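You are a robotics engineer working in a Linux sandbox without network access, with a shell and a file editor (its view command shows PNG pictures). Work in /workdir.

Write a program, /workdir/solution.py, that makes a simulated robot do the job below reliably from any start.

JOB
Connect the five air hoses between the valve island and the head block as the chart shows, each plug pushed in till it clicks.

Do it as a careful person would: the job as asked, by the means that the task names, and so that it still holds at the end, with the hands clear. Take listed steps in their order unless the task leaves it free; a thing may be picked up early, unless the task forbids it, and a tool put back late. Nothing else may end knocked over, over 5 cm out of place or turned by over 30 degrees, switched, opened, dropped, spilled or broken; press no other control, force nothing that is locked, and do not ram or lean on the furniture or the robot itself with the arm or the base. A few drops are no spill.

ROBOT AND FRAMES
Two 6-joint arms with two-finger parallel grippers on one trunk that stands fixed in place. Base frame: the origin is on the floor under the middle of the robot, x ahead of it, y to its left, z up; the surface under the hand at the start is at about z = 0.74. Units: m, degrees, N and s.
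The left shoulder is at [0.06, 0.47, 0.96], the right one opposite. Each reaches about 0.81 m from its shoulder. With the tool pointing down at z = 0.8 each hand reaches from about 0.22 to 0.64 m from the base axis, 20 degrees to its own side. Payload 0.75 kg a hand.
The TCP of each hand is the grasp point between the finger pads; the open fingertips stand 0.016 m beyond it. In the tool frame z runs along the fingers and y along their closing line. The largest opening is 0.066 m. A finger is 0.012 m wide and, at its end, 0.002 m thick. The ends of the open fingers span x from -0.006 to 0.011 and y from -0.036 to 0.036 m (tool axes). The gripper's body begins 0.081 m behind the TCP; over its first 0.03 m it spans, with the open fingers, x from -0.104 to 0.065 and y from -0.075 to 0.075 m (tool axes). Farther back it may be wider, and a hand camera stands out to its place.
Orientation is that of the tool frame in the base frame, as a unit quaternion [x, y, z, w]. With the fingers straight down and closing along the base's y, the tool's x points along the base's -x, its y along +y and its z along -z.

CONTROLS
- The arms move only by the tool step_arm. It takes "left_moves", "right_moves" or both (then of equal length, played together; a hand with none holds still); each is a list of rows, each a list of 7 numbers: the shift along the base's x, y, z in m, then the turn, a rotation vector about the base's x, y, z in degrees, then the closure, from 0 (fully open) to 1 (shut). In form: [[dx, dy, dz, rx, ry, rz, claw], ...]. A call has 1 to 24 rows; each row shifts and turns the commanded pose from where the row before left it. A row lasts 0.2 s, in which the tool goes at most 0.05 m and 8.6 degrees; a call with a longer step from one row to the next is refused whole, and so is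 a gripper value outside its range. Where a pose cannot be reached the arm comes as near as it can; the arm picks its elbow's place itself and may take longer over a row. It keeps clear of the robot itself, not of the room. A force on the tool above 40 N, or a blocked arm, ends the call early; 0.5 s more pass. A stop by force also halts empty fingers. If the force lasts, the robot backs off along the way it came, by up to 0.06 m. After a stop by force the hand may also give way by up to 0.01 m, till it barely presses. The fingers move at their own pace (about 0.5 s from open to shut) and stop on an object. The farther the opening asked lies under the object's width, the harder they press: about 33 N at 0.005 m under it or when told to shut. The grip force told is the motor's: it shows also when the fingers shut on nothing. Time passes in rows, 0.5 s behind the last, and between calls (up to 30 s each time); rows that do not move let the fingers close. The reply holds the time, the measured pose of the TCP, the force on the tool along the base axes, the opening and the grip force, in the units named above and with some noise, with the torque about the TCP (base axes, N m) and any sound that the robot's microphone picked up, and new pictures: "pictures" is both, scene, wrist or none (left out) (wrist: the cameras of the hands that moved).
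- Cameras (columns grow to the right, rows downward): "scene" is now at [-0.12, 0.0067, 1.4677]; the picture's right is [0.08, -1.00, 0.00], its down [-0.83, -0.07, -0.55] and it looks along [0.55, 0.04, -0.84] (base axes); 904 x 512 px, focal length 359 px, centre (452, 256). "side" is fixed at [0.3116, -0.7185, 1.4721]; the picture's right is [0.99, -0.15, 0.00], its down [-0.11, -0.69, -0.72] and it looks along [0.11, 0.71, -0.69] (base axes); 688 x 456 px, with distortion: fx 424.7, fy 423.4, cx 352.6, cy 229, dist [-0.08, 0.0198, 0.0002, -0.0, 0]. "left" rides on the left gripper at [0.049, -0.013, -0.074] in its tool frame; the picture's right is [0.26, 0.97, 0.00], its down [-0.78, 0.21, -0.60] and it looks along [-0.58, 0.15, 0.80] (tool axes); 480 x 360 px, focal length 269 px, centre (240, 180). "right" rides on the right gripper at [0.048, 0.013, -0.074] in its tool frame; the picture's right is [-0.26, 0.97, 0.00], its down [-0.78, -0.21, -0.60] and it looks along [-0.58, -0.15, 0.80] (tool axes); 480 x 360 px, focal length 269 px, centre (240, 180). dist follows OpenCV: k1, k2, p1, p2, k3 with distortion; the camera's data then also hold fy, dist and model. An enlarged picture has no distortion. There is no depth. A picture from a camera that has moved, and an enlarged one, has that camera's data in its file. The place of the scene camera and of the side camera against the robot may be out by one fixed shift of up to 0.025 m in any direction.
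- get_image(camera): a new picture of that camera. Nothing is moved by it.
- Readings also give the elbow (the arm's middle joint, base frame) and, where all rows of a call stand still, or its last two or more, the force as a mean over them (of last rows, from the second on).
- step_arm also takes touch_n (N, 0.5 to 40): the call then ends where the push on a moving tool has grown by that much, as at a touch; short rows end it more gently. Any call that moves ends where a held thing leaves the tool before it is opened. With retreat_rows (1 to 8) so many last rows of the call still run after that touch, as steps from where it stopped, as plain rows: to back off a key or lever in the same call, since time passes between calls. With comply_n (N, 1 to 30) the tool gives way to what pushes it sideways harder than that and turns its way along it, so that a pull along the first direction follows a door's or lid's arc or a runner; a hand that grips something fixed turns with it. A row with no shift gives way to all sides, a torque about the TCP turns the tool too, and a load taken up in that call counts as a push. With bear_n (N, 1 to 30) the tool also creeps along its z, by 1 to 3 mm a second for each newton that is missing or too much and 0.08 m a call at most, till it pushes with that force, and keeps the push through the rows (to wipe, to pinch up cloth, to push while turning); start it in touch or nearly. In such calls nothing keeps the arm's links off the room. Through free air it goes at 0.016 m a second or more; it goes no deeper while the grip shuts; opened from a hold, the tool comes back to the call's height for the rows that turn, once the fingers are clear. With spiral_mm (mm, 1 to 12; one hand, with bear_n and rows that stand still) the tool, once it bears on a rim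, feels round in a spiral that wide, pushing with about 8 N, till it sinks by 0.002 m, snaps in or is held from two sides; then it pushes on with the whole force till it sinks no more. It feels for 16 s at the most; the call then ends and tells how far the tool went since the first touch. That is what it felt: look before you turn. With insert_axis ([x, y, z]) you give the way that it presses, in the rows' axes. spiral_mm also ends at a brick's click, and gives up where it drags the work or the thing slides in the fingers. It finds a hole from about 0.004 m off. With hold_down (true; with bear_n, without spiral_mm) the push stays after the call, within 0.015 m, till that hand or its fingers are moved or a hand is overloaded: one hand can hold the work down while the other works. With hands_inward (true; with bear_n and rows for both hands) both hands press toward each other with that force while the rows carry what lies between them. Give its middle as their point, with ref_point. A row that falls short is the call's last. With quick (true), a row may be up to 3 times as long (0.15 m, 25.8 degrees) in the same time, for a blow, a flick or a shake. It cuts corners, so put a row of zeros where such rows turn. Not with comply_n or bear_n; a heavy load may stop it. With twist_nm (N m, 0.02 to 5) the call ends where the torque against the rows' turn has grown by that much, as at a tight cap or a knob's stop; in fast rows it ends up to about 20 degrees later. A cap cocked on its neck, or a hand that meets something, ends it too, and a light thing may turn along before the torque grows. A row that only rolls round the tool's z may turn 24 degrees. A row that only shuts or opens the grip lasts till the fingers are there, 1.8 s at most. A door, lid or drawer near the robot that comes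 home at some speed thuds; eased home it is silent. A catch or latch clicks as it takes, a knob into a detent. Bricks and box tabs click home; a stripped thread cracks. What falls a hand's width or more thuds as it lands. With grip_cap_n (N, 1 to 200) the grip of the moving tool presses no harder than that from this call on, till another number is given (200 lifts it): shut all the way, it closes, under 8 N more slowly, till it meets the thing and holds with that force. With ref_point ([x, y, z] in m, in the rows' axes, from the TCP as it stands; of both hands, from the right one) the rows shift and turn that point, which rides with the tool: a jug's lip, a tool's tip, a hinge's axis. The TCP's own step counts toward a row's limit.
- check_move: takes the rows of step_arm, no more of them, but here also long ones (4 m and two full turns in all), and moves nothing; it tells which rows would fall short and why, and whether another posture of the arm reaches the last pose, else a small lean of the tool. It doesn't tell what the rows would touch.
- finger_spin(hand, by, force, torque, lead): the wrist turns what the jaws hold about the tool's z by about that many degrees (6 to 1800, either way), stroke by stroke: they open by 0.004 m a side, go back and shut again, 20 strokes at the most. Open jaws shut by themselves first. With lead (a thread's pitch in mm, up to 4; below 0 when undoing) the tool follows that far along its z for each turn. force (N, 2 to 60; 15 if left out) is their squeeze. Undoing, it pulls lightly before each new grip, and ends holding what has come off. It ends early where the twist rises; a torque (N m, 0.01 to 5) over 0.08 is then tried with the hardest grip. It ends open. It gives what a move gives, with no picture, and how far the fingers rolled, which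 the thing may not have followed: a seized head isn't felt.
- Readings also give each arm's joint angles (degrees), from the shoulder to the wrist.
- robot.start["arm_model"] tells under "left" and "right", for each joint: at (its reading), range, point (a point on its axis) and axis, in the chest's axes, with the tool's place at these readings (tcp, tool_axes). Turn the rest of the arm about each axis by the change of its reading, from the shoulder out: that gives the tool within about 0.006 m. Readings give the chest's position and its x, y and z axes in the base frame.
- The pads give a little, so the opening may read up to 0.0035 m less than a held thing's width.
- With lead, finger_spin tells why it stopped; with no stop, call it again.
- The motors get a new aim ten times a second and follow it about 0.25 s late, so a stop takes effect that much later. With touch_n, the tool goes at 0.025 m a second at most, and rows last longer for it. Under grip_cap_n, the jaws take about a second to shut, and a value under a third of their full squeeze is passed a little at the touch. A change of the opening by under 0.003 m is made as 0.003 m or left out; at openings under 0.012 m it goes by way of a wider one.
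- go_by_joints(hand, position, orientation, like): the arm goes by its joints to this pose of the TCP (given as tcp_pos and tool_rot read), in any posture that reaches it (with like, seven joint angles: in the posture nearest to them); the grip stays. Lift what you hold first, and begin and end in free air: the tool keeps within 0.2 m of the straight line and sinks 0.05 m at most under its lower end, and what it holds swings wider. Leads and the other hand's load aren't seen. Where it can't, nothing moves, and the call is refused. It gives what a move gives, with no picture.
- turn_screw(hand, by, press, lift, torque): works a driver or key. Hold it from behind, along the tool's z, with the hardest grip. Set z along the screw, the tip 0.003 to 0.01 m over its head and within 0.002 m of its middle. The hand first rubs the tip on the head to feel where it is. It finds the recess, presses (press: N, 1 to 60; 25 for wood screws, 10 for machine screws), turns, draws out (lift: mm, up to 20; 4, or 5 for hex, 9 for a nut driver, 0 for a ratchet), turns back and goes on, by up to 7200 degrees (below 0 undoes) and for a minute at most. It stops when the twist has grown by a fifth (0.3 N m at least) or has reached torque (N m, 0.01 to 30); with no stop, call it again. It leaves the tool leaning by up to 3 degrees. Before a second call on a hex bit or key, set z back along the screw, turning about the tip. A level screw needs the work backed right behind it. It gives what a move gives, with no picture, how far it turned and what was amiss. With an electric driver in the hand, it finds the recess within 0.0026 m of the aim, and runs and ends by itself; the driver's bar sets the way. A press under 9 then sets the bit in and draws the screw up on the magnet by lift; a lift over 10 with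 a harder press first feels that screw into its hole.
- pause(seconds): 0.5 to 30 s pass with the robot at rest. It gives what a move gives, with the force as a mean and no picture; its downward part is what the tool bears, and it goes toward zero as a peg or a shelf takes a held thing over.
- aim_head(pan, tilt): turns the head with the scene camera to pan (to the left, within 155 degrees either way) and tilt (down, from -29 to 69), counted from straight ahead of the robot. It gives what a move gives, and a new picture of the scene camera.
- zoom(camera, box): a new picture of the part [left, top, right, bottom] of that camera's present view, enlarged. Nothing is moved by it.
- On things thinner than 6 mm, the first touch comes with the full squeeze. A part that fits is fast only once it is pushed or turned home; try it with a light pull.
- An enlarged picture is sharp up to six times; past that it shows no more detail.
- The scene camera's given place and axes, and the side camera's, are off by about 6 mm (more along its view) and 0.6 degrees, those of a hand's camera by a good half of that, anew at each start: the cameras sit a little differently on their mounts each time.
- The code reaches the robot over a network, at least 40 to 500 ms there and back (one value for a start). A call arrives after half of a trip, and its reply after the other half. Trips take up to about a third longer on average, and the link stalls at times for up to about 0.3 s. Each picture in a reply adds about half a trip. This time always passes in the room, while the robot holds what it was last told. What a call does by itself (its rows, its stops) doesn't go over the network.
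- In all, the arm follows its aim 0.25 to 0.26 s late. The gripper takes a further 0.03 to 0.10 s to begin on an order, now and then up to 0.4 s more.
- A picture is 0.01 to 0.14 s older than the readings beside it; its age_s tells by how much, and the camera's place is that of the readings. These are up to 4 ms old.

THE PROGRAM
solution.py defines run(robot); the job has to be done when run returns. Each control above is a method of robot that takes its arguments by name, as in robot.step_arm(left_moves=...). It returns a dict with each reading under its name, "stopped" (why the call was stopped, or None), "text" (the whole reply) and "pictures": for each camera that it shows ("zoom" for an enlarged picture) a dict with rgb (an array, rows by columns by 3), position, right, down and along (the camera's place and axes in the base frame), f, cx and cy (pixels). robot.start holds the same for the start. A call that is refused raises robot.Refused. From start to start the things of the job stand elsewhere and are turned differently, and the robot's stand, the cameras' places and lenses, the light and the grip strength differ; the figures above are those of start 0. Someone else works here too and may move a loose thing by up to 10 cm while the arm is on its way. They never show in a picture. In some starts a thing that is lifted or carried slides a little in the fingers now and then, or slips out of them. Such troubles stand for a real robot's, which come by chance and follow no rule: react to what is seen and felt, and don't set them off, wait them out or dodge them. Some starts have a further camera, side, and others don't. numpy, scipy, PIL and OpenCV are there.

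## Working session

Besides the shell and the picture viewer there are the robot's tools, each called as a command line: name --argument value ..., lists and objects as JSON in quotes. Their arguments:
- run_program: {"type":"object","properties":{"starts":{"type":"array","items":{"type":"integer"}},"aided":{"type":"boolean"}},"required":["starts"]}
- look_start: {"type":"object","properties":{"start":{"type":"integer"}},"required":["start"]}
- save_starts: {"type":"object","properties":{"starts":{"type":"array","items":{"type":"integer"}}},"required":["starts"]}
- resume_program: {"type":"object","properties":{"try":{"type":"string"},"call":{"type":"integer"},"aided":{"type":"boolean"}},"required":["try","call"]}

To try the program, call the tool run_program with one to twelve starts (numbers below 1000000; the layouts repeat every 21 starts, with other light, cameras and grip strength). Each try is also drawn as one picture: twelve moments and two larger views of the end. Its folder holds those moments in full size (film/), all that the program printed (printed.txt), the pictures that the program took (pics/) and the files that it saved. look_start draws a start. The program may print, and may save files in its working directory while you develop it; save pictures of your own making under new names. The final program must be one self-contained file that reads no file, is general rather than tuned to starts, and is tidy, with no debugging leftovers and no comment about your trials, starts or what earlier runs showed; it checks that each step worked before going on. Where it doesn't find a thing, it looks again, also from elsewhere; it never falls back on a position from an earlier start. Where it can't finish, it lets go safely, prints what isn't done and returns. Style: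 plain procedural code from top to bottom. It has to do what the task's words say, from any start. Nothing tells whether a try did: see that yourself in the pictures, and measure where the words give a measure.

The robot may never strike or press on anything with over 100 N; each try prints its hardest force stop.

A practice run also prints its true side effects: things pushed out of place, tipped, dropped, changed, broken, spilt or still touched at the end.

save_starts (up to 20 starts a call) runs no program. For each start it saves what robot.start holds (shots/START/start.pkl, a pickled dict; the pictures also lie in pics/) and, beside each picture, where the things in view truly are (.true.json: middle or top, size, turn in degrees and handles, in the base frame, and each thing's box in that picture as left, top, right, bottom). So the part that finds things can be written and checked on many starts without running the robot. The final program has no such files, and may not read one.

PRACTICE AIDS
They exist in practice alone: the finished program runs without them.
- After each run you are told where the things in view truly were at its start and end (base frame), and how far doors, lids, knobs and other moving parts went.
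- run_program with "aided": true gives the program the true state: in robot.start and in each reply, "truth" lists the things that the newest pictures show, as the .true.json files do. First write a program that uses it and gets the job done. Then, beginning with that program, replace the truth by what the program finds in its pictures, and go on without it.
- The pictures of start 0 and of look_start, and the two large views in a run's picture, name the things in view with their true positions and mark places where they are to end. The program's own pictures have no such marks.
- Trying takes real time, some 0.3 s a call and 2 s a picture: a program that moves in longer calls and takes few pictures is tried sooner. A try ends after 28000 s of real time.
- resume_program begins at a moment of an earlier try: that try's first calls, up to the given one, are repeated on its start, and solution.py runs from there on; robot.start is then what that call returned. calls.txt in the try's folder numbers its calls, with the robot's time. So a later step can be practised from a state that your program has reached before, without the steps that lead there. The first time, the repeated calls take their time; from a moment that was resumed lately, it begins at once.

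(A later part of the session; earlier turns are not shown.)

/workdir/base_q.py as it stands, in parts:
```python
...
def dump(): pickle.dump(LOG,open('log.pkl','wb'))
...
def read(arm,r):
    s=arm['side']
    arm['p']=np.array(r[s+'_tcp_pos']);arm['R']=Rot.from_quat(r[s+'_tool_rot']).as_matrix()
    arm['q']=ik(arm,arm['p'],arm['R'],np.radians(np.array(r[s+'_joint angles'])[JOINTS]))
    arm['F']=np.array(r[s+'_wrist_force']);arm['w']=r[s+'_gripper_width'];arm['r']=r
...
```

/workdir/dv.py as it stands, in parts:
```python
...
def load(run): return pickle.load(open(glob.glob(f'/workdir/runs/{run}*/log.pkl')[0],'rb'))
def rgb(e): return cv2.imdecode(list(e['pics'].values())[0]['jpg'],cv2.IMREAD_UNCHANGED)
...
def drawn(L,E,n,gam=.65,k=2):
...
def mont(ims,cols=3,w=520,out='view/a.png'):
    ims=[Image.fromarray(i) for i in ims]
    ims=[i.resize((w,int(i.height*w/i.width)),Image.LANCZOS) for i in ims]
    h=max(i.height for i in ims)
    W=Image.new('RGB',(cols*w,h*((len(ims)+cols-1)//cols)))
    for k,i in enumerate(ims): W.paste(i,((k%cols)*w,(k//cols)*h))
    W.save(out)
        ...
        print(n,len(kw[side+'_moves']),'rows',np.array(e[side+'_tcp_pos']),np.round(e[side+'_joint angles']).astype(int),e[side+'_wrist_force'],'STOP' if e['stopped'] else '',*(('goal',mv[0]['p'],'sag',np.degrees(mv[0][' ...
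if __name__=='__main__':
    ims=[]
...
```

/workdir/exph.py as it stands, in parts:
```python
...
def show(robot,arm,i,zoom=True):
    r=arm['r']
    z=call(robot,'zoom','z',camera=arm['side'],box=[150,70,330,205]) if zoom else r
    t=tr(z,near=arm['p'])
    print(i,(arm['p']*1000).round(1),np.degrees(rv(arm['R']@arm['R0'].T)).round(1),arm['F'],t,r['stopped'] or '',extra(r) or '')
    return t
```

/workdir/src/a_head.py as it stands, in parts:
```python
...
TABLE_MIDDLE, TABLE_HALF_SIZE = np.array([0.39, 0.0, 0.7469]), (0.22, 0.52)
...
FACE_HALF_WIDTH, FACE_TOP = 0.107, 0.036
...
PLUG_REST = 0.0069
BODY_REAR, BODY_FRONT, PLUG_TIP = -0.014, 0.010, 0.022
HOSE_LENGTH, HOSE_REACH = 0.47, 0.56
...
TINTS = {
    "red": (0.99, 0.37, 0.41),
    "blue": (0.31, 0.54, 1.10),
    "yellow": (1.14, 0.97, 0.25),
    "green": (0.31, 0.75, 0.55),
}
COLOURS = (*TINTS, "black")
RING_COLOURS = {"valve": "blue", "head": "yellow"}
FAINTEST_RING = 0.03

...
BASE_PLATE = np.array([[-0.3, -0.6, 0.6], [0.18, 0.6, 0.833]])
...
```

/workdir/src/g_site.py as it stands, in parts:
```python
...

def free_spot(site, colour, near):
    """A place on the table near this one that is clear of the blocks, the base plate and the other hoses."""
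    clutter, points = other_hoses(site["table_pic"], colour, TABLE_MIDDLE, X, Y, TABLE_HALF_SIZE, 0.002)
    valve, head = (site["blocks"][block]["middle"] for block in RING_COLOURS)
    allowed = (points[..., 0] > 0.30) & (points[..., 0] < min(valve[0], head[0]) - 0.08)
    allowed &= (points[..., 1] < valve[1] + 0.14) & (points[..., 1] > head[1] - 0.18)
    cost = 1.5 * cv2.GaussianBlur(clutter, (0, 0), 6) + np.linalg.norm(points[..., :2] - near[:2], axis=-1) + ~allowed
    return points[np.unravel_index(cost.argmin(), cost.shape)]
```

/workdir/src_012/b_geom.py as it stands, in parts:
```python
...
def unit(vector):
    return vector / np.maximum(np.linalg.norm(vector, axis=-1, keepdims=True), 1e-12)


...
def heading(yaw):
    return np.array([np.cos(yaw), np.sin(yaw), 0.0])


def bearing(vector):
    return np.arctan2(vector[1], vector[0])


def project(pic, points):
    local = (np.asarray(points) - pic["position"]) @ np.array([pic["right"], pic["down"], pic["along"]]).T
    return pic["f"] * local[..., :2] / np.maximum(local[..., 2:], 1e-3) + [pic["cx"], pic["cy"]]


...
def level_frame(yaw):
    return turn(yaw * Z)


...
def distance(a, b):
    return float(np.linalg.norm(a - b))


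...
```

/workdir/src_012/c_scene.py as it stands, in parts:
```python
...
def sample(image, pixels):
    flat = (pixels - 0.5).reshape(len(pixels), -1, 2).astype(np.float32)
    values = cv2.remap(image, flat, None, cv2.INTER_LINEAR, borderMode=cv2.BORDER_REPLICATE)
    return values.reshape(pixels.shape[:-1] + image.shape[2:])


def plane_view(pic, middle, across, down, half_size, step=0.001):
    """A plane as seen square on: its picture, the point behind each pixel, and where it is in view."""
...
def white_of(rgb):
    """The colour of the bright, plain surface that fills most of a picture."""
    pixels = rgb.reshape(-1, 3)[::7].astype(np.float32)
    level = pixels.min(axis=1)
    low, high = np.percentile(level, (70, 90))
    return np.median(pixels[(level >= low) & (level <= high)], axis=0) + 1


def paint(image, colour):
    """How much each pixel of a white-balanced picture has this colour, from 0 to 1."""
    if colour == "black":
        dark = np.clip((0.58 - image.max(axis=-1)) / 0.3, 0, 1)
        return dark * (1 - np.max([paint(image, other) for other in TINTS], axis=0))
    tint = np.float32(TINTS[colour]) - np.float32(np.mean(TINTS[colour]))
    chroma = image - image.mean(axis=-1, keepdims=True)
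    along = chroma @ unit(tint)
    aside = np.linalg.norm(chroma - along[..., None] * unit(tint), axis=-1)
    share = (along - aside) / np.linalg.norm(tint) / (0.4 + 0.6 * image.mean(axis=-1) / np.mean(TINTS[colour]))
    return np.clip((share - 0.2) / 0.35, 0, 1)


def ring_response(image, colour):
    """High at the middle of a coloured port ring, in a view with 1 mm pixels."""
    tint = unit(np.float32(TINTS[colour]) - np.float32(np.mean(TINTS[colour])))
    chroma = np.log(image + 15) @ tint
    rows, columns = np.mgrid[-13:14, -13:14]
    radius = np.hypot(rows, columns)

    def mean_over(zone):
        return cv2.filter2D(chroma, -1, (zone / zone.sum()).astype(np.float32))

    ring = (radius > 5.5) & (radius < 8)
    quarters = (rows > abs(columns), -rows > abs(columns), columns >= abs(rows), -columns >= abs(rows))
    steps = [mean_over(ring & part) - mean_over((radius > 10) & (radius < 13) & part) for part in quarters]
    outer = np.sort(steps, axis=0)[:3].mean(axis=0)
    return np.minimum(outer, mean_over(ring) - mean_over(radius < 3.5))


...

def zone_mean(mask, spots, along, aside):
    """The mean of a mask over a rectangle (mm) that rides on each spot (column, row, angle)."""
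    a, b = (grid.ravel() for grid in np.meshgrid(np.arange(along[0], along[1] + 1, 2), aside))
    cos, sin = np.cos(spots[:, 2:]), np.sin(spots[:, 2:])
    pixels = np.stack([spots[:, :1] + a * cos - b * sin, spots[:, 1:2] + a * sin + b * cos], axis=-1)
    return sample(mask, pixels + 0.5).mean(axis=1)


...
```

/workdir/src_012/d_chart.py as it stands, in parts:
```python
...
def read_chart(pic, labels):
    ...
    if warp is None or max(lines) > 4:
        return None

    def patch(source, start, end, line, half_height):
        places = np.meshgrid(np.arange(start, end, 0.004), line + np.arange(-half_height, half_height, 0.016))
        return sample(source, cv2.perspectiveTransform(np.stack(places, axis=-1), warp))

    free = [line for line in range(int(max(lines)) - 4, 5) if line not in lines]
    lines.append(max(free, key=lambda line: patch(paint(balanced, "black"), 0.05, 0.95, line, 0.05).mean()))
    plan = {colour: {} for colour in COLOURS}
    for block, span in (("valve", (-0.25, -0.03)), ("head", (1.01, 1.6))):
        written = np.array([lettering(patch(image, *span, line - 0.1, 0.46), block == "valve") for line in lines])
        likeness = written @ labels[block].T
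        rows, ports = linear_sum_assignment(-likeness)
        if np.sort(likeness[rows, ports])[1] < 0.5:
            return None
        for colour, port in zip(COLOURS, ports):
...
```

View /workdir/view/a.png

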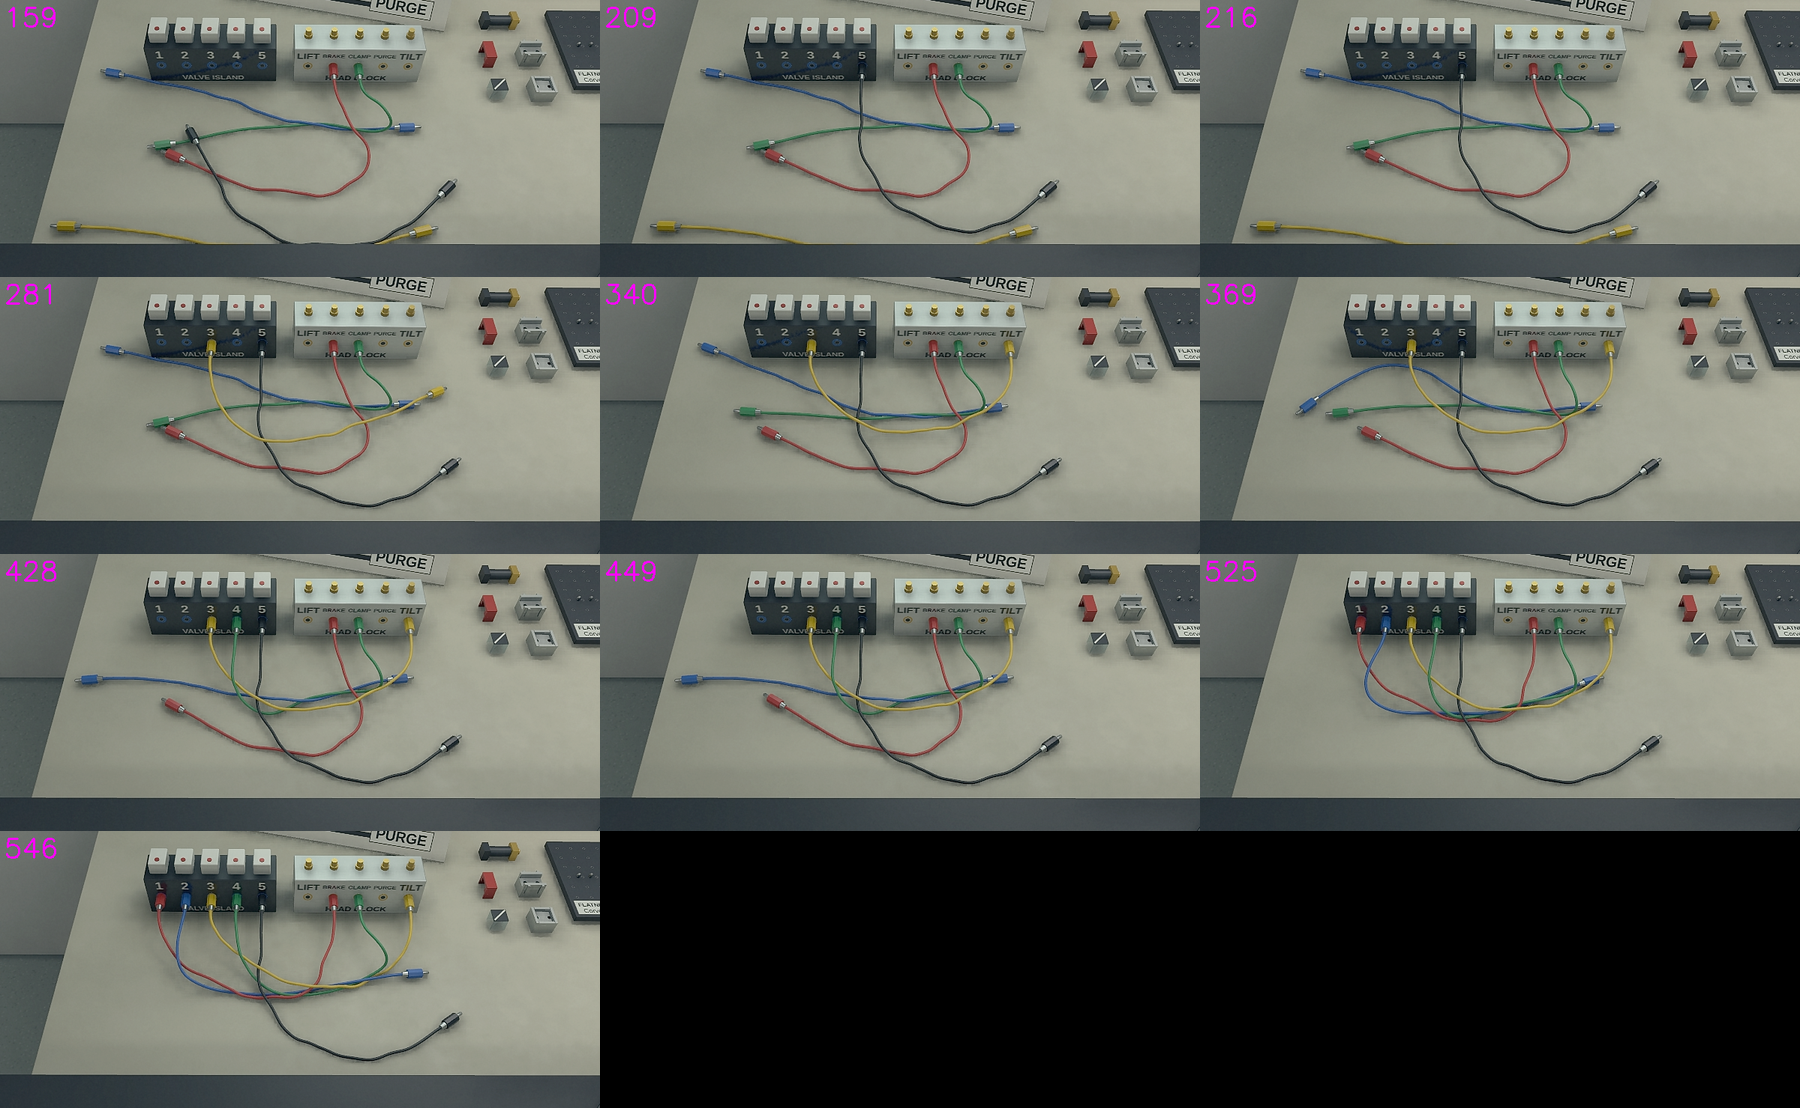

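```bash
cd /workdir; awk '($1>=369 && $1<=382)||($1>=428 && $1<=441)||($1>=449 && $1<=462)||($1>=487 && $1<=500)' runs/013_start42/trace.txt | grep -E "lying|closed|held" | cut -c1-150; python3 dv.py 013_start42 375 377 436 438 441 457 213 215 2>&1 | tail -1; python3 - <<'E'
from dv import *
ims=[]
for run,lo,hi in (('013_start42',373,382),('013_start42',210,215),('013_start46',237,242),('013_start49',118,123),('013_start49',397,402),('013_start43',347,354)):
    L,E=load(run)
    ims+=[drawn(L,E,n) for n in range(lo,hi+1) if L[n]['pics']]
mont(ims,4,440)
E
```

```text
 373  721.0  lying 1.31 [0.378 0.152 0.747] [-1.165 -1.703  0.039] [ 3.808 -2.737 -0.021]
 375  723.6  lying 1.31 [0.375 0.149 0.748] [-1.864 -5.611  1.147] [ 4.939 -1.004  0.066]
 377  726.5  lying 1.27 [0.374 0.149 0.747] [-1.321  0.136 -1.256] [14.767 15.843  0.873]
 380  732.5  closed 0.0125 [ 3.631 -0.    15.375]
 382  734.6  held 1.28 [ 2.406  0.766 15.978] [21.96   0.607] 0.0125
 432  831.5  lying 1.41 [0.387 0.147 0.747] [-1.558 -0.933 -0.331] [10.551  7.683  0.504]
 434  834.5  lying 1.46 [0.383 0.147 0.746] [-2.496 -3.722 -0.724] [12.554  8.087  0.726]
 436  837.4  lying 1.43 [0.382 0.145 0.747] [-1.002 -1.872  1.384] [13.108 11.963  0.689]
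 439  843.0  closed 0.0129 [ 2.691  0.    15.698]
 441  845.1  held 1.28 [ 2.97  0.41 15.65] [21.842 -0.733] 0.0129
 453  871.4  lying 1.47 [0.396 0.146 0.746] [-1.507 -1.302 -0.833] [8.595 2.814 0.341]
 455  874.1  lying 1.52 [0.392 0.145 0.746] [-2.647 -5.912  0.419] [9.437 3.778 0.409]
 457  876.9  lying 1.39 [0.391 0.144 0.747] [-1.012 -1.035  0.197] [11.444  6.429  0.578]
 460  882.6  closed 0.0129 [ 1.618  0.    15.737]
 462  884.8  held 1.24 [ 2.698  0.299 13.428] [22.983  0.002] 0.0129
 491  937.1  lying 1.46 [0.434 0.292 0.746] [ 0.439 -2.365 -0.82 ] [ 4.894 -1.787 -0.094]
 493  939.7  lying 1.51 [0.433 0.288 0.747] [ 1.202 -5.882  0.535] [ 4.717 -0.204 -0.025]
 495  942.4  lying 1.33 [0.432 0.286 0.747] [-0.404 -2.06   0.718] [ 4.551 -2.024 -0.091]
 498  948.0  closed 0.0125 [ 3.119 -0.    12.506]
 500  950.1  held 1.31 [ 4.152  0.477 11.555] [23.8    0.623] 0.0125
IndexError: list index out of range
```

View /workdir/view/a.png

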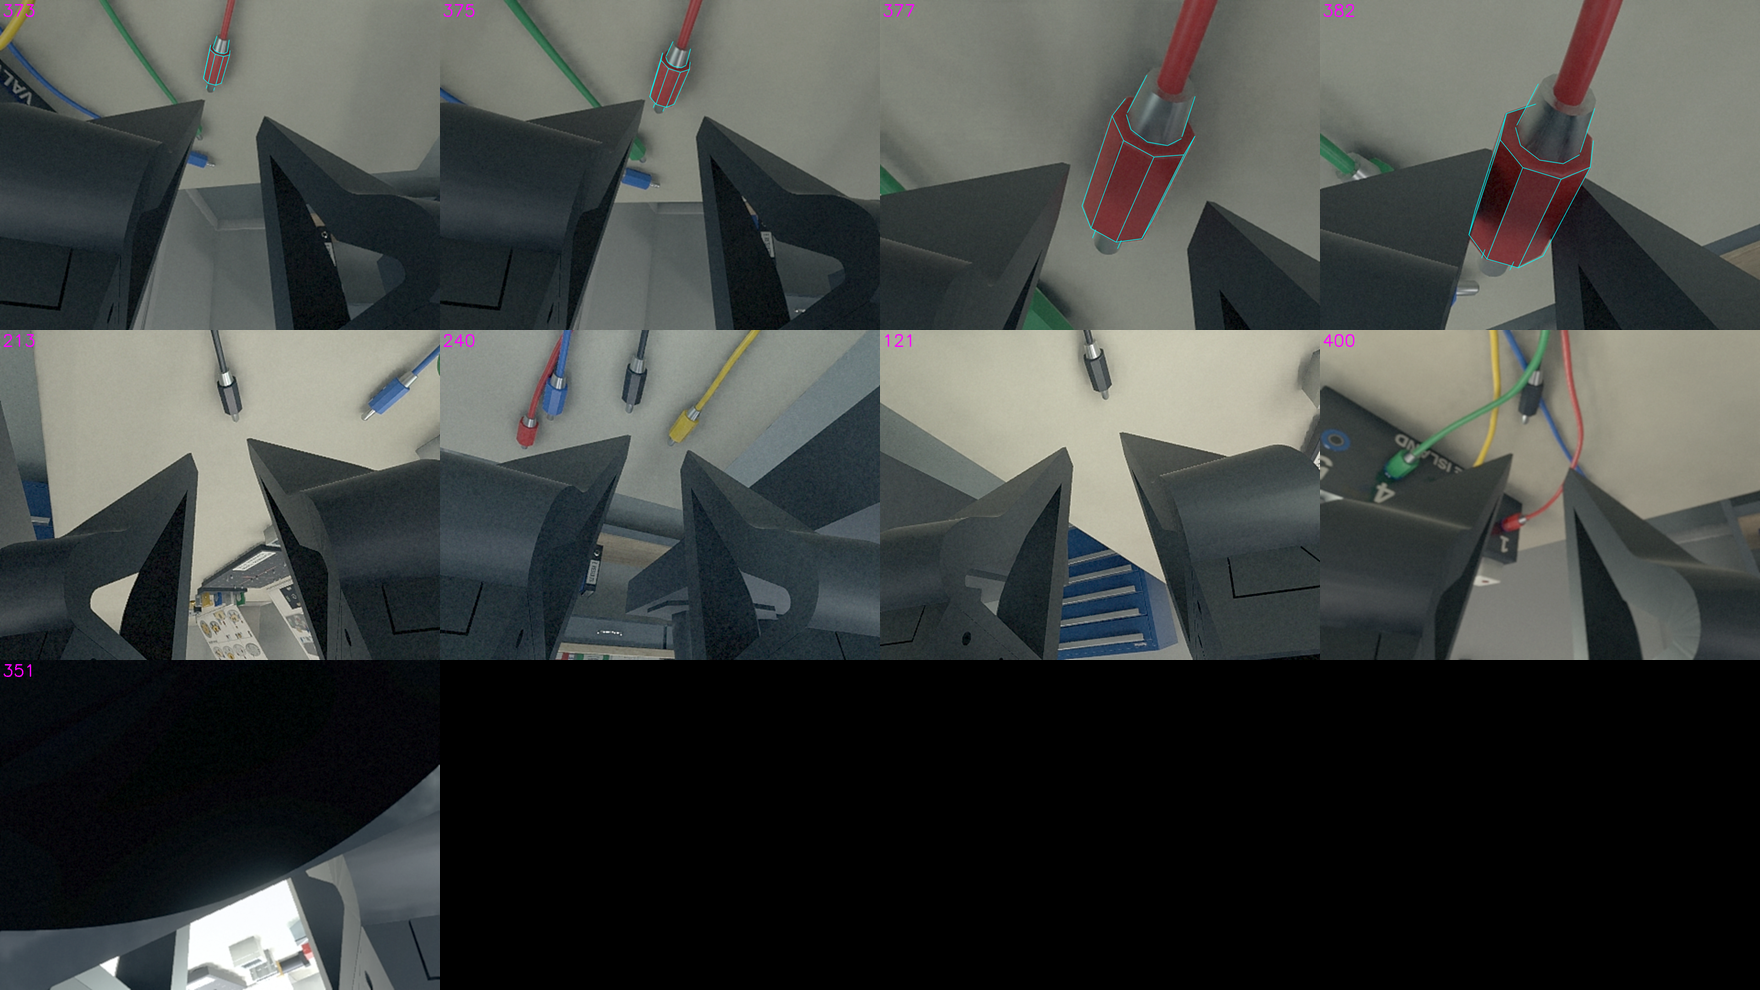

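```bash
cd /workdir; awk '$1>=304 && $1<=330' runs/013_start47/trace.txt | grep -E "HEARD|lay|closed|grasp" | cut -c1-150; awk '$1>=330 && $1<=346' runs/013_start48/trace.txt | grep -E "press|step|lined" | cut -c1-150;  python3 - <<'E'
from dv import *
ims=[]
def sc(L,n):
    im=(255*(rgb(L[n])/255.)**.7).astype('uint8');im=np.ascontiguousarray(im[30:400,120:640]);cv2.putText(im,str(n),(5,35),0,1.2,(255,0,255),2);return im
L,E=load('013_start44'); ims+=[drawn(L,E,n) for n in range(385,392) if L[n]['pics']]
L,E=load('013_start47'); ims+=[sc(L,n) for n in (304,330,395)]+[sc(L,[e['n'] for e in L if e['call'][0]=='zoom' and e['call'][1]['camera']=='scene'][-1])]
L,E=load('013_start48'); ims+=[sc(L,n) for n in (309,405,443,654)]+[drawn(L,E,n) for n in (329,350,) if L[n]['pics']]
mont(ims,4,440)
E
```

```text
 305  481.1 grasp left green [0.496 0.175 0.747] 90 [-20.  22. -12.] -0.0018482893670566914
 310  487.9 grasp left green [0.498 0.173 0.748] 91 [  0.   0. -24.] 0.0036067754323744067
 321  502.6  closed 0.0129 [ 2.394  0.    11.922]
 322  504.4  lay down [0.448 0.176 0.791]
 324  507.7 HEARD heard: thud
 330  510.2  step [-12.021  -0.101  -1.325]
 331  511.6  step [-7.62  -0.156 -0.124]
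 332  513.1  step [-5.493 -0.284 -0.981]
 333  514.5  step [-0.811  0.525  0.15 ]
 334  515.7  step [ 1.363  0.11  -0.992]
 335  517.1  step [ 1.937  0.172 -0.235]
 336  518.3   press 2 [ 2.838  0.267 -0.235] [-8.3, 3.9, 1.7] 
 337  519.6   press 4 [4.162 0.4   0.006] [-10.6, 3.6, 2.8] 
 338  520.8   press 7 [ 6.387  0.688 -0.152] [-11.3, 3.2, -0.4] 
 339  522.0   press 10 [ 8.187  0.578 -0.152] [-18.9, 4.7, 2.6] 
 340  523.2   press 13 [ 9.237  0.735 -0.237] [-22.5, 5.2, 2.7] 
 341  524.4   press 16 [11.137  1.136 -0.241] [-25.5, 4.3, 1.0] 
 342  525.6   press 19 [11.237  1.135 -0.241] [-30.6, 5.4, 2.6] 
 343  527.0   press 22 [10.879  0.558 -0.227] [3.5, -3.6, 4.9] 
 344  528.3   press 25 [10.752  0.515 -0.17 ] [3.5, -3.1, 4.8] 
 345  529.6   press 28 [10.75   0.433 -0.171] [2.4, -3.5, 3.5] 
 346  530.8   press 0 [10.651  0.534 -0.071] [-11.9, 8.4, 0.8] Traceback (most recent call last):
  File "<stdin>", line 7, in <module>
  File "<stdin>", line 4, in sc
  File "/workdir/dv.py", line 9, in rgb
    def rgb(e): return cv2.imdecode(list(e['pics'].values())[0]['jpg'],cv2.IMREAD_UNCHANGED)
                                    ~~~~~~~~~~~~~~~~~~~~~~~~^^^
IndexError: list index out of range
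```

View /workdir/view/a.png

```text
The path /workdir/view/a.png does not exist. Please provide a valid path.
```

```bash
cd /workdir; cat >> dv0.txt <<'E'
def tables(L): return [e['n'] for e in L if e['call'][0]=='zoom' and e['call'][1]['camera']=='scene'][2:]
def sc(L,n):
    n=min(tables(L),key=lambda m:abs(m-n))
    im=(255*(rgb(L[n])/255.)**.7).astype('uint8');im=np.ascontiguousarray(im[20:410,100:780]);cv2.putText(im,str(n),(5,35),0,1.2,(255,0,255),2);return im
def hands(L,E,lo,hi): return [drawn(L,E,n) for n in range(lo,min(hi+1,len(L))) if L[n]['pics'] and L[n]['call'][1].get('camera')!='scene']
E
python3 - <<'E'
s=open('dv.py').read()
i=s.index("if __name__")
open('dv.py','w').write(s[:i]+open('dv0.txt').read()+s[i:])
E
rm dv0.txt; python3 - <<'E'
from dv import *
ims=[]
L,E=load('013_start44'); ims+=hands(L,E,385,392)
L,E=load('013_start47'); ims+=[sc(L,n) for n in (304,330,395,999)]
L,E=load('013_start48'); ims+=[sc(L,n) for n in (309,405,443,654)]+hands(L,E,329,352)[:2]
mont(ims,4,450)
E
```

```text
(no output)
```

View /workdir/view/a.png

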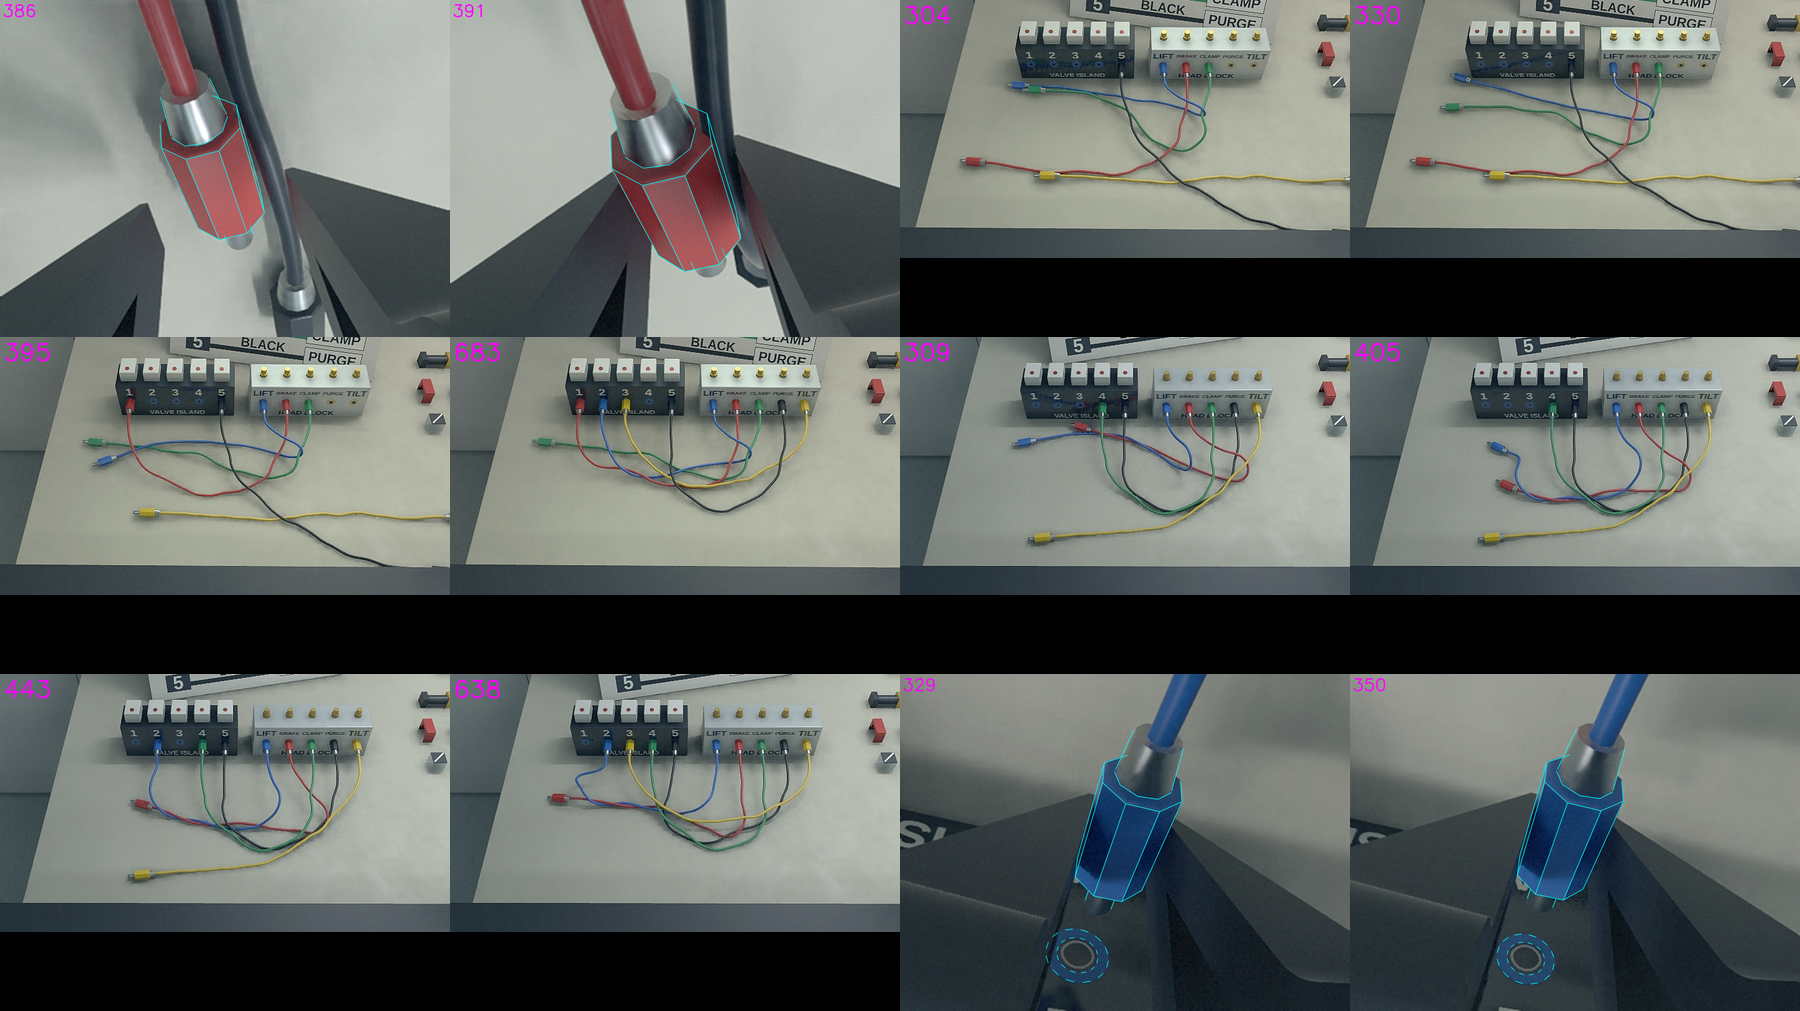

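```bash
cd /workdir; python3 - <<'E'
p='src/c_scene.py'; s=open(p).read()
i=s.index('def paint('); j=s.index('def ring_response')
s=s[:i]+'''def paint(image, colour):
    """How much each pixel of a white-balanced picture has this colour, from 0 to 1."""
    tint = np.float32(TINTS[colour]) - np.float32(np.mean(TINTS[colour]))
    chroma = image - image.mean(axis=-1, keepdims=True)
    along = chroma @ unit(tint)
    aside = np.linalg.norm(chroma - along[..., None] * unit(tint), axis=-1)
    share = (along - aside) / np.linalg.norm(tint) / (0.4 + 0.6 * image.mean(axis=-1) / np.mean(TINTS[colour]))
    return np.clip((share - 0.2) / 0.35, 0, 1)


'''+s[j:]
i=s.index('def zone_mean(')
s=s[:i]+'''def hidden_by(solid, eye, points):
    """Which points a solid hides from the eye."""
    eye, points = ((places - solid["middle"]) @ solid["frame"] for places in (eye, points))
    passes = (solid["box"][:, None, None] - eye) / (points - eye + 1e-9)
    enters, leaves = passes.min(axis=0).max(axis=-1), passes.max(axis=0).min(axis=-1)
    return np.maximum(enters, 0) < np.minimum(leaves, 1)


def hose_map(pic, middle, half_size, solids):
    """A plan of the table round middle with 1 mm pixels: for each colour, where hoses and plugs of it show."""
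    image, points, in_view = plane_view(pic, middle, X, Y, half_size)
    for solid in solids:
        in_view &= ~hidden_by(solid, pic["position"], points)
    balanced = image / white_of(pic["rgb"])
    masks = {colour: paint(balanced, colour) for colour in TINTS}
    coloured = cv2.dilate(np.max(list(masks.values()), axis=0), np.ones((3, 3)))
    grey = balanced.max(axis=-1)
    ground = cv2.morphologyEx(grey, cv2.MORPH_CLOSE, cv2.getStructuringElement(cv2.MORPH_ELLIPSE, (27, 27)))
    masks["black"] = np.clip((0.78 - grey / ground) / 0.2, 0, 1) * (1 - coloured) * (ground > 0.5)
    return {"points": points, **{colour: (mask * in_view).astype(np.float32) for colour, mask in masks.items()}}


def other_hoses(plan, colour):
    return np.max([plan[other] for other in COLOURS if other != colour], axis=0)


def map_value(plan, mask, points):
    return sample(mask, (points - plan["points"][0, 0])[..., :2] * 1000 + 0.5)


def zone_mean(mask, spots, along, aside, slope=0.0):
    """The mean of a mask over a strip (mm) that rides on each spot (column, row, angle)."""
    a, b = (grid.ravel() for grid in np.meshgrid(np.arange(along[0], along[1] + 1, 2), aside))
    b = b + slope * (a - along[1])
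    cos, sin = np.cos(spots[:, 2:]), np.sin(spots[:, 2:])
    pixels = np.stack([spots[:, :1] + a * cos - b * sin, spots[:, 1:2] + a * sin + b * cos], axis=-1)
    return sample(mask, pixels + 0.5).mean(axis=1)


def find_plugs(plan, colour):
    """The plugs of this colour on a plan, the clearest first: a body, a bare ferrule and stem, and a hose behind."""
    mask = plan[colour]
    maybe = np.maximum(mask, 0.5 * other_hoses(plan, colour))
    blobs = cv2.GaussianBlur(mask, (0, 0), 4) - cv2.GaussianBlur(mask, (0, 0), 16)
    thick = cv2.morphologyEx(mask, cv2.MORPH_OPEN, cv2.getStructuringElement(cv2.MORPH_ELLIPSE, (11, 11)))
    thin = cv2.dilate(mask - thick, np.ones((3, 3)))
    shifts = np.stack(np.meshgrid(np.arange(-6, 7, 2), np.arange(-6, 7, 2), np.radians(np.arange(0, 360, 6))), -1)
    plugs = []
    for _ in range(24):
        row, column = np.unravel_index(blobs.argmax(), blobs.shape)
        if blobs[row, column] < 0.25:
            break
        cv2.circle(blobs, (int(column), int(row)), 12, 0, -1)
        spots = shifts.reshape(-1, 3) + (column, row, 0)
        body = np.mean([zone_mean(maybe, spots, (-10, 10), (side,)) ** 0.5 for side in (-5, 0, 5)], axis=0) ** 2
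        body *= np.minimum(zone_mean(mask, spots, (-10, 10), (-5, 0, 5)) / 0.6, 1)
        flanks = [zone_mean(mask, spots, (-12, 12), (side * 12, side * 15)) for side in (-1, 1)]
        bare = 1 - 0.5 * zone_mean(mask, spots, (18, 30), (-4, 0, 4)) - 0.3 * zone_mean(mask, spots, (-18, -16), (-3, 0, 3))
        hose = np.max([zone_mean(thin, spots, (-39, -23), (0,), slope) for slope in (-0.4, -0.2, 0, 0.2, 0.4)], axis=0)
        score = body * bare * (1 - 0.7 * np.min(flanks, axis=0) - 0.2 * np.max(flanks, axis=0)) * (0.5 + 0.5 * hose)
        best = score.argmax()
        centre = plan["points"][0, 0] + np.r_[spots[best, :2] / 1000, 0] - heading(spots[best, 2]) * BODY_MIDDLE
        plugs.append({"colour": colour, "centre": centre, "frame": level_frame(spots[best, 2]), "score": float(score[best])})
    plugs.sort(key=lambda plug: -plug["score"])
    return [plug for i, plug in enumerate(plugs) if plug["score"] > FAINTEST_PLUG
            and all(distance(plug["centre"], other["centre"]) > 0.02 for other in plugs[:i])]
'''
open(p,'w').write(s)
p='src/d_chart.py'; s=open(p).read()
s=s.replace('''lines.append(max(free, key=lambda line: patch(paint(balanced, "black"), 0.05, 0.95, line, 0.05).mean()))''','''lines.append(min(free, key=lambda line: patch(balanced, 0.05, 0.95, line, 0.05).mean()))''')
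open(p,'w').write(s)
p='src/a_head.py'; s=open(p).read()
s=s.replace("BODY_REAR, BODY_FRONT, PLUG_TIP = -0.014, 0.010, 0.022","BODY_REAR, BODY_MIDDLE, BODY_FRONT, PLUG_TIP = -0.014, -0.002, 0.010, 0.022")
s=s.replace("FAINTEST_RING = 0.03","FAINTEST_RING, FAINTEST_PLUG = 0.03, 0.4")
open(p,'w').write(s)
E
cat > mkset.py <<'E'
# data set of scene and hand pictures with the true loose plugs
from dv import *
S=[]
for run in sys.argv[2:]:
    L,E=load(run); site=[ev for ev in E if ev['kind']=='site'][0]['site']
    wild={side:min([ev['n'] for ev in E if ev['kind']=='move' and ev['side']==side and abs(ev['sag']).max()>1.5]+[9999]) for side in ('left','right')}
    blocks={b:{k:v for k,v in B.items() if k!='ports'} for b,B in site['blocks'].items()}
    last=None
    for e in L:
        cam=e['call'][1].get('camera')
        if e['n']<39 or 'truth' not in e or not e['pics']: continue
        T=[t for t in e['truth'] if t['name'].endswith('plug')]
        pic=dict(list(e['pics'].values())[0])
        if cam=='scene' and e['n']<min(wild.values()):
            key=sorted((t['name'],tuple(np.round(t['centre'],2))) for t in T)
            if key==last: continue
            last=key
            pic['position']=pic['position']+site['scene_shift']
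            S.append(dict(run=run,n=e['n'],kind='scene',pic=pic,T=T,blocks=blocks))
        elif e['call'][0]=='get_image' and e['n']<wild[cam]:
            S.append(dict(run=run,n=e['n'],kind='hand',pic=pic,T=T,blocks=blocks))
pickle.dump(S,open(sys.argv[1],'wb'));print(len(S),sum(s['kind']=='scene' for s in S),S[0]['T'][0])
E
python3 mkset.py set13.pkl 013_start4{2..9}
cat > t7.py <<'E'
from dv import *
from multiprocessing import Pool
S=[s for f in sys.argv[2:] for s in pickle.load(open(f,'rb')) if s['kind']==sys.argv[1]]
def solids_of(s):
    v,h=s['blocks']['valve'],s['blocks']['head']
    half=abs(v['middle'][1]-h['middle'][1])/2+FACE_HALF_WIDTH
    out=[dict(middle=(v['middle']+h['middle'])/2,frame=v['frame'],box=np.array([[-.002,-half,-.1],[.1,half,.065]]))]
    out+=[dict(middle=np.array(t['centre']),frame=np.eye(3),box=np.array([[-.025,-.01,-.01],[.01,.01,.01]])) for t in s['T'] if t['centre'][2]>.775 and t['centre'][0]>.515]
    return out+[dict(middle=np.zeros(3),frame=np.eye(3),box=BASE_PLATE)]
def one(s):
    pic={**s['pic'],'rgb':cv2.imdecode(s['pic']['jpg'],-1)}
    T=[t for t in s['T'] if t['centre'][2]<.77]
    if s['kind']=='scene': mid,half=TABLE_MIDDLE,TABLE_HALF_SIZE
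    else:
        ray=pic['along']+pic['down']*(-.35);mid=pic['position']+ray*(.747-pic['position'][2])/ray[2];half=(.1,.1)
    plan=hose_map(pic,mid,half,solids_of(s));R=[]
    tol=.015 if s['kind']=='scene' else .03
    for c in COLOURS:
        F=find_plugs(plan,c);used=set()
        for t in T:
            if t['name']!=c+' plug': continue
            p=np.array(t['centre']);px=project(pic,p)
            m=[i for i,f in enumerate(F) if distance(f['centre'][:2],p[:2])<tol]
            used|=set(m[:1])
            if s['kind']=='hand' and (distance(p,mid)>.04 or px[1]<20): continue
            if m:
                f=F[m[0]];a=(np.degrees(bearing(f['frame'][:,0]))-t['yaw'])%180-90
                R.append(('hit',f['score'],s['run'],s['n'],c,p,a,f))
            else: R.append(('miss',0,s['run'],s['n'],c,p,0,None))
        R+=[('false',f['score'],s['run'],s['n'],c,f['centre'],0,f) for i,f in enumerate(F) if i not in used]
    return R
if __name__=='__main__':
    R=[r for x in Pool(2).map(one,S) for r in x]
    pickle.dump(R,open('t7.pkl','wb'))
    for k in ('hit','miss','false'):
        Q=sorted([r for r in R if r[0]==k],key=lambda r:r[1]*(1 if k=='hit' else -1));print(k,len(Q),np.percentile([r[1] for r in Q] or [0],(1,5,25,50,75,95)))
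        seen=set();out=[]
        for r in Q:
            key=(r[2],r[4],tuple(np.round(r[5][:2]*50)))
            if key not in seen: seen.add(key);out.append('%s:%d %s (%.2f,%.2f) %.2f'%(r[2][-2:],r[3],r[4],*r[5][:2],r[1]))
        print('  ',len(out),' | '.join(out[:22]))
    print('angle',np.percentile([abs(r[6]) for r in R if r[0]=='hit'],(50,90,99,100)))
E
time OMP_NUM_THREADS=1 python3 t7.py scene set13.pkl
```

```text
460 89 {'name': 'red plug', 'centre': [0.379, 0.11, 0.747], 'size': [0.015, 0.015, 0.044], 'yaw': -4.0, 'tilt': 90, 'foot_top_z': [0.737, 0.757]}multiprocessing.pool.RemoteTraceback: 
"""
Traceback (most recent call last):
  File "/workdir/t7.py", line 19, in one
    F=find_plugs(plan,c);used=set()
  File "<string>", line 116, in find_plugs
TypeError: other_hoses() missing 5 required positional arguments: 'middle', 'across', 'down', 'half_size', and 'step'
"""

The above exception was the direct cause of the following exception:

Traceback (most recent call last):
  File "/workdir/t7.py", line 33, in <module>
    R=[r for x in Pool(2).map(one,S) for r in x]
                  ~~~~~~~~~~~^^^^^^^
TypeError: other_hoses() missing 5 required positional arguments: 'middle', 'across', 'down', 'half_size', and 'step'

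real	0m5.248s
user	0m7.817s
sys	0m0.862s
```

```bash
cd /workdir; python3 - <<'E'
p='src/g_site.py'; s=open(p).read()
i=s.index('def other_hoses'); j=s.index('def free_spot')
open(p,'w').write(s[:i]+s[j:])
E
time OMP_NUM_THREADS=1 python3 t7.py scene set13.pkl
```

```text
hit 495 [0.489 0.571 0.888 0.999 1.    1.   ]
   150 44:158 red (0.34,-0.29) 0.45 | 49:440 black (0.40,0.11) 0.45 | 43:190 yellow (0.22,-0.12) 0.45 | 49:396 black (0.35,-0.38) 0.51 | 45:87 black (0.26,-0.24) 0.52 | 43:152 black (0.27,-0.22) 0.53 | 42:281 blue (0.43,-0.23) 0.54 | 48:39 black (0.31,-0.24) 0.55 | 49:332 black (0.34,-0.39) 0.56 | 42:366 blue (0.42,-0.20) 0.57 | 42:39 black (0.30,-0.23) 0.57 | 42:487 black (0.31,-0.28) 0.57 | 48:116 black (0.31,-0.26) 0.58 | 44:235 black (0.30,0.19) 0.66 | 42:487 blue (0.43,-0.22) 0.67 | 44:137 black (0.30,0.24) 0.67 | 44:116 black (0.29,0.27) 0.69 | 44:137 black (0.26,-0.27) 0.69 | 42:115 black (0.37,0.28) 0.69 | 49:39 black (0.46,0.12) 0.70 | 43:152 black (0.49,0.12) 0.71 | 48:481 red (0.41,0.16) 0.72
miss 42 [0. 0. 0. 0. 0. 0.]
   15 44:235 red (0.34,-0.29) 0.00 | 44:301 black (0.42,0.10) 0.00 | 44:301 black (0.35,-0.34) 0.00 | 45:39 yellow (0.22,-0.26) 0.00 | 45:39 black (0.26,-0.24) 0.00 | 46:39 yellow (0.21,-0.32) 0.00 | 46:362 yellow (0.22,-0.27) 0.00 | 47:39 black (0.22,-0.30) 0.00 | 47:100 black (0.22,-0.33) 0.00 | 47:215 black (0.22,-0.33) 0.00 | 47:304 black (0.21,-0.33) 0.00 | 47:545 black (0.30,-0.34) 0.00 | 48:77 black (0.31,-0.24) 0.00 | 49:39 black (0.34,-0.38) 0.00 | 49:553 black (0.40,0.11) 0.00
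false 1043 [0.401 0.406 0.431 0.479 0.538 0.622]
   356 44:196 black (0.33,-0.31) 0.75 | 48:528 black (0.36,-0.01) 0.73 | 48:231 black (0.51,-0.46) 0.73 | 49:396 black (0.39,0.08) 0.71 | 49:221 black (0.32,0.14) 0.70 | 44:274 black (0.33,-0.25) 0.69 | 49:359 black (0.39,0.08) 0.69 | 49:553 black (0.37,0.10) 0.69 | 49:332 black (0.38,0.02) 0.69 | 48:270 black (0.26,0.16) 0.68 | 48:77 black (0.29,-0.21) 0.67 | 48:116 black (0.29,-0.23) 0.65 | 49:39 black (0.44,0.10) 0.65 | 46:115 black (0.33,0.01) 0.65 | 42:281 black (0.43,-0.27) 0.64 | 48:405 black (0.34,-0.00) 0.64 | 49:162 black (0.40,-0.08) 0.64 | 44:301 black (0.25,0.13) 0.64 | 46:283 black (0.31,0.11) 0.63 | 42:449 black (0.29,-0.03) 0.63 | 47:510 black (0.35,-0.02) 0.63 | 44:274 black (0.25,0.14) 0.63
angle [ 2.  9. 22. 24.]
real	2m52.261s
user	5m19.044s
sys	0m2.889s
```

```bash
cd /workdir; cat > t8.py <<'E'
import sys
sel=sys.argv[3:];sys.argv=sys.argv[:3]
from t7 import *
ims=[]
for a in sel:
    r,n,c,x,y=a.split(':');s=[s for s in S if s['run'].endswith(r) and s['n']==int(n)][0]
    pic={**s['pic'],'rgb':cv2.imdecode(s['pic']['jpg'],-1)};mid=np.array([float(x),float(y),.747])
    plan=hose_map(pic,mid,(.06,.06),solids_of(s));im=plane_view(pic,mid,X,Y,(.06,.06))[0]/white_of(pic['rgb'])
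    im=(np.clip(im*.8,0,1)*255).astype('uint8');m=np.repeat((plan[c]*255).astype('uint8')[...,None],3,2)
    im=cv2.resize(np.hstack([im,m]),None,fx=2,fy=2,interpolation=cv2.INTER_CUBIC);cv2.putText(im,a,(3,14),0,.5,(255,0,255),1);ims.append(im)
mont(ims,3,484)
E
python3 t8.py scene set13.pkl 45:39:black:.26:-.24 48:77:black:.31:-.24 49:39:black:.34:-.38 47:545:black:.30:-.34 44:235:black:.30:.19 42:115:black:.37:.28 44:196:black:.33:-.31 48:528:black:.36:0 48:231:black:.51:-.46 49:221:black:.32:.14 44:235:red:.34:-.29 49:553:black:.40:.11
```

```text
(no output)
```

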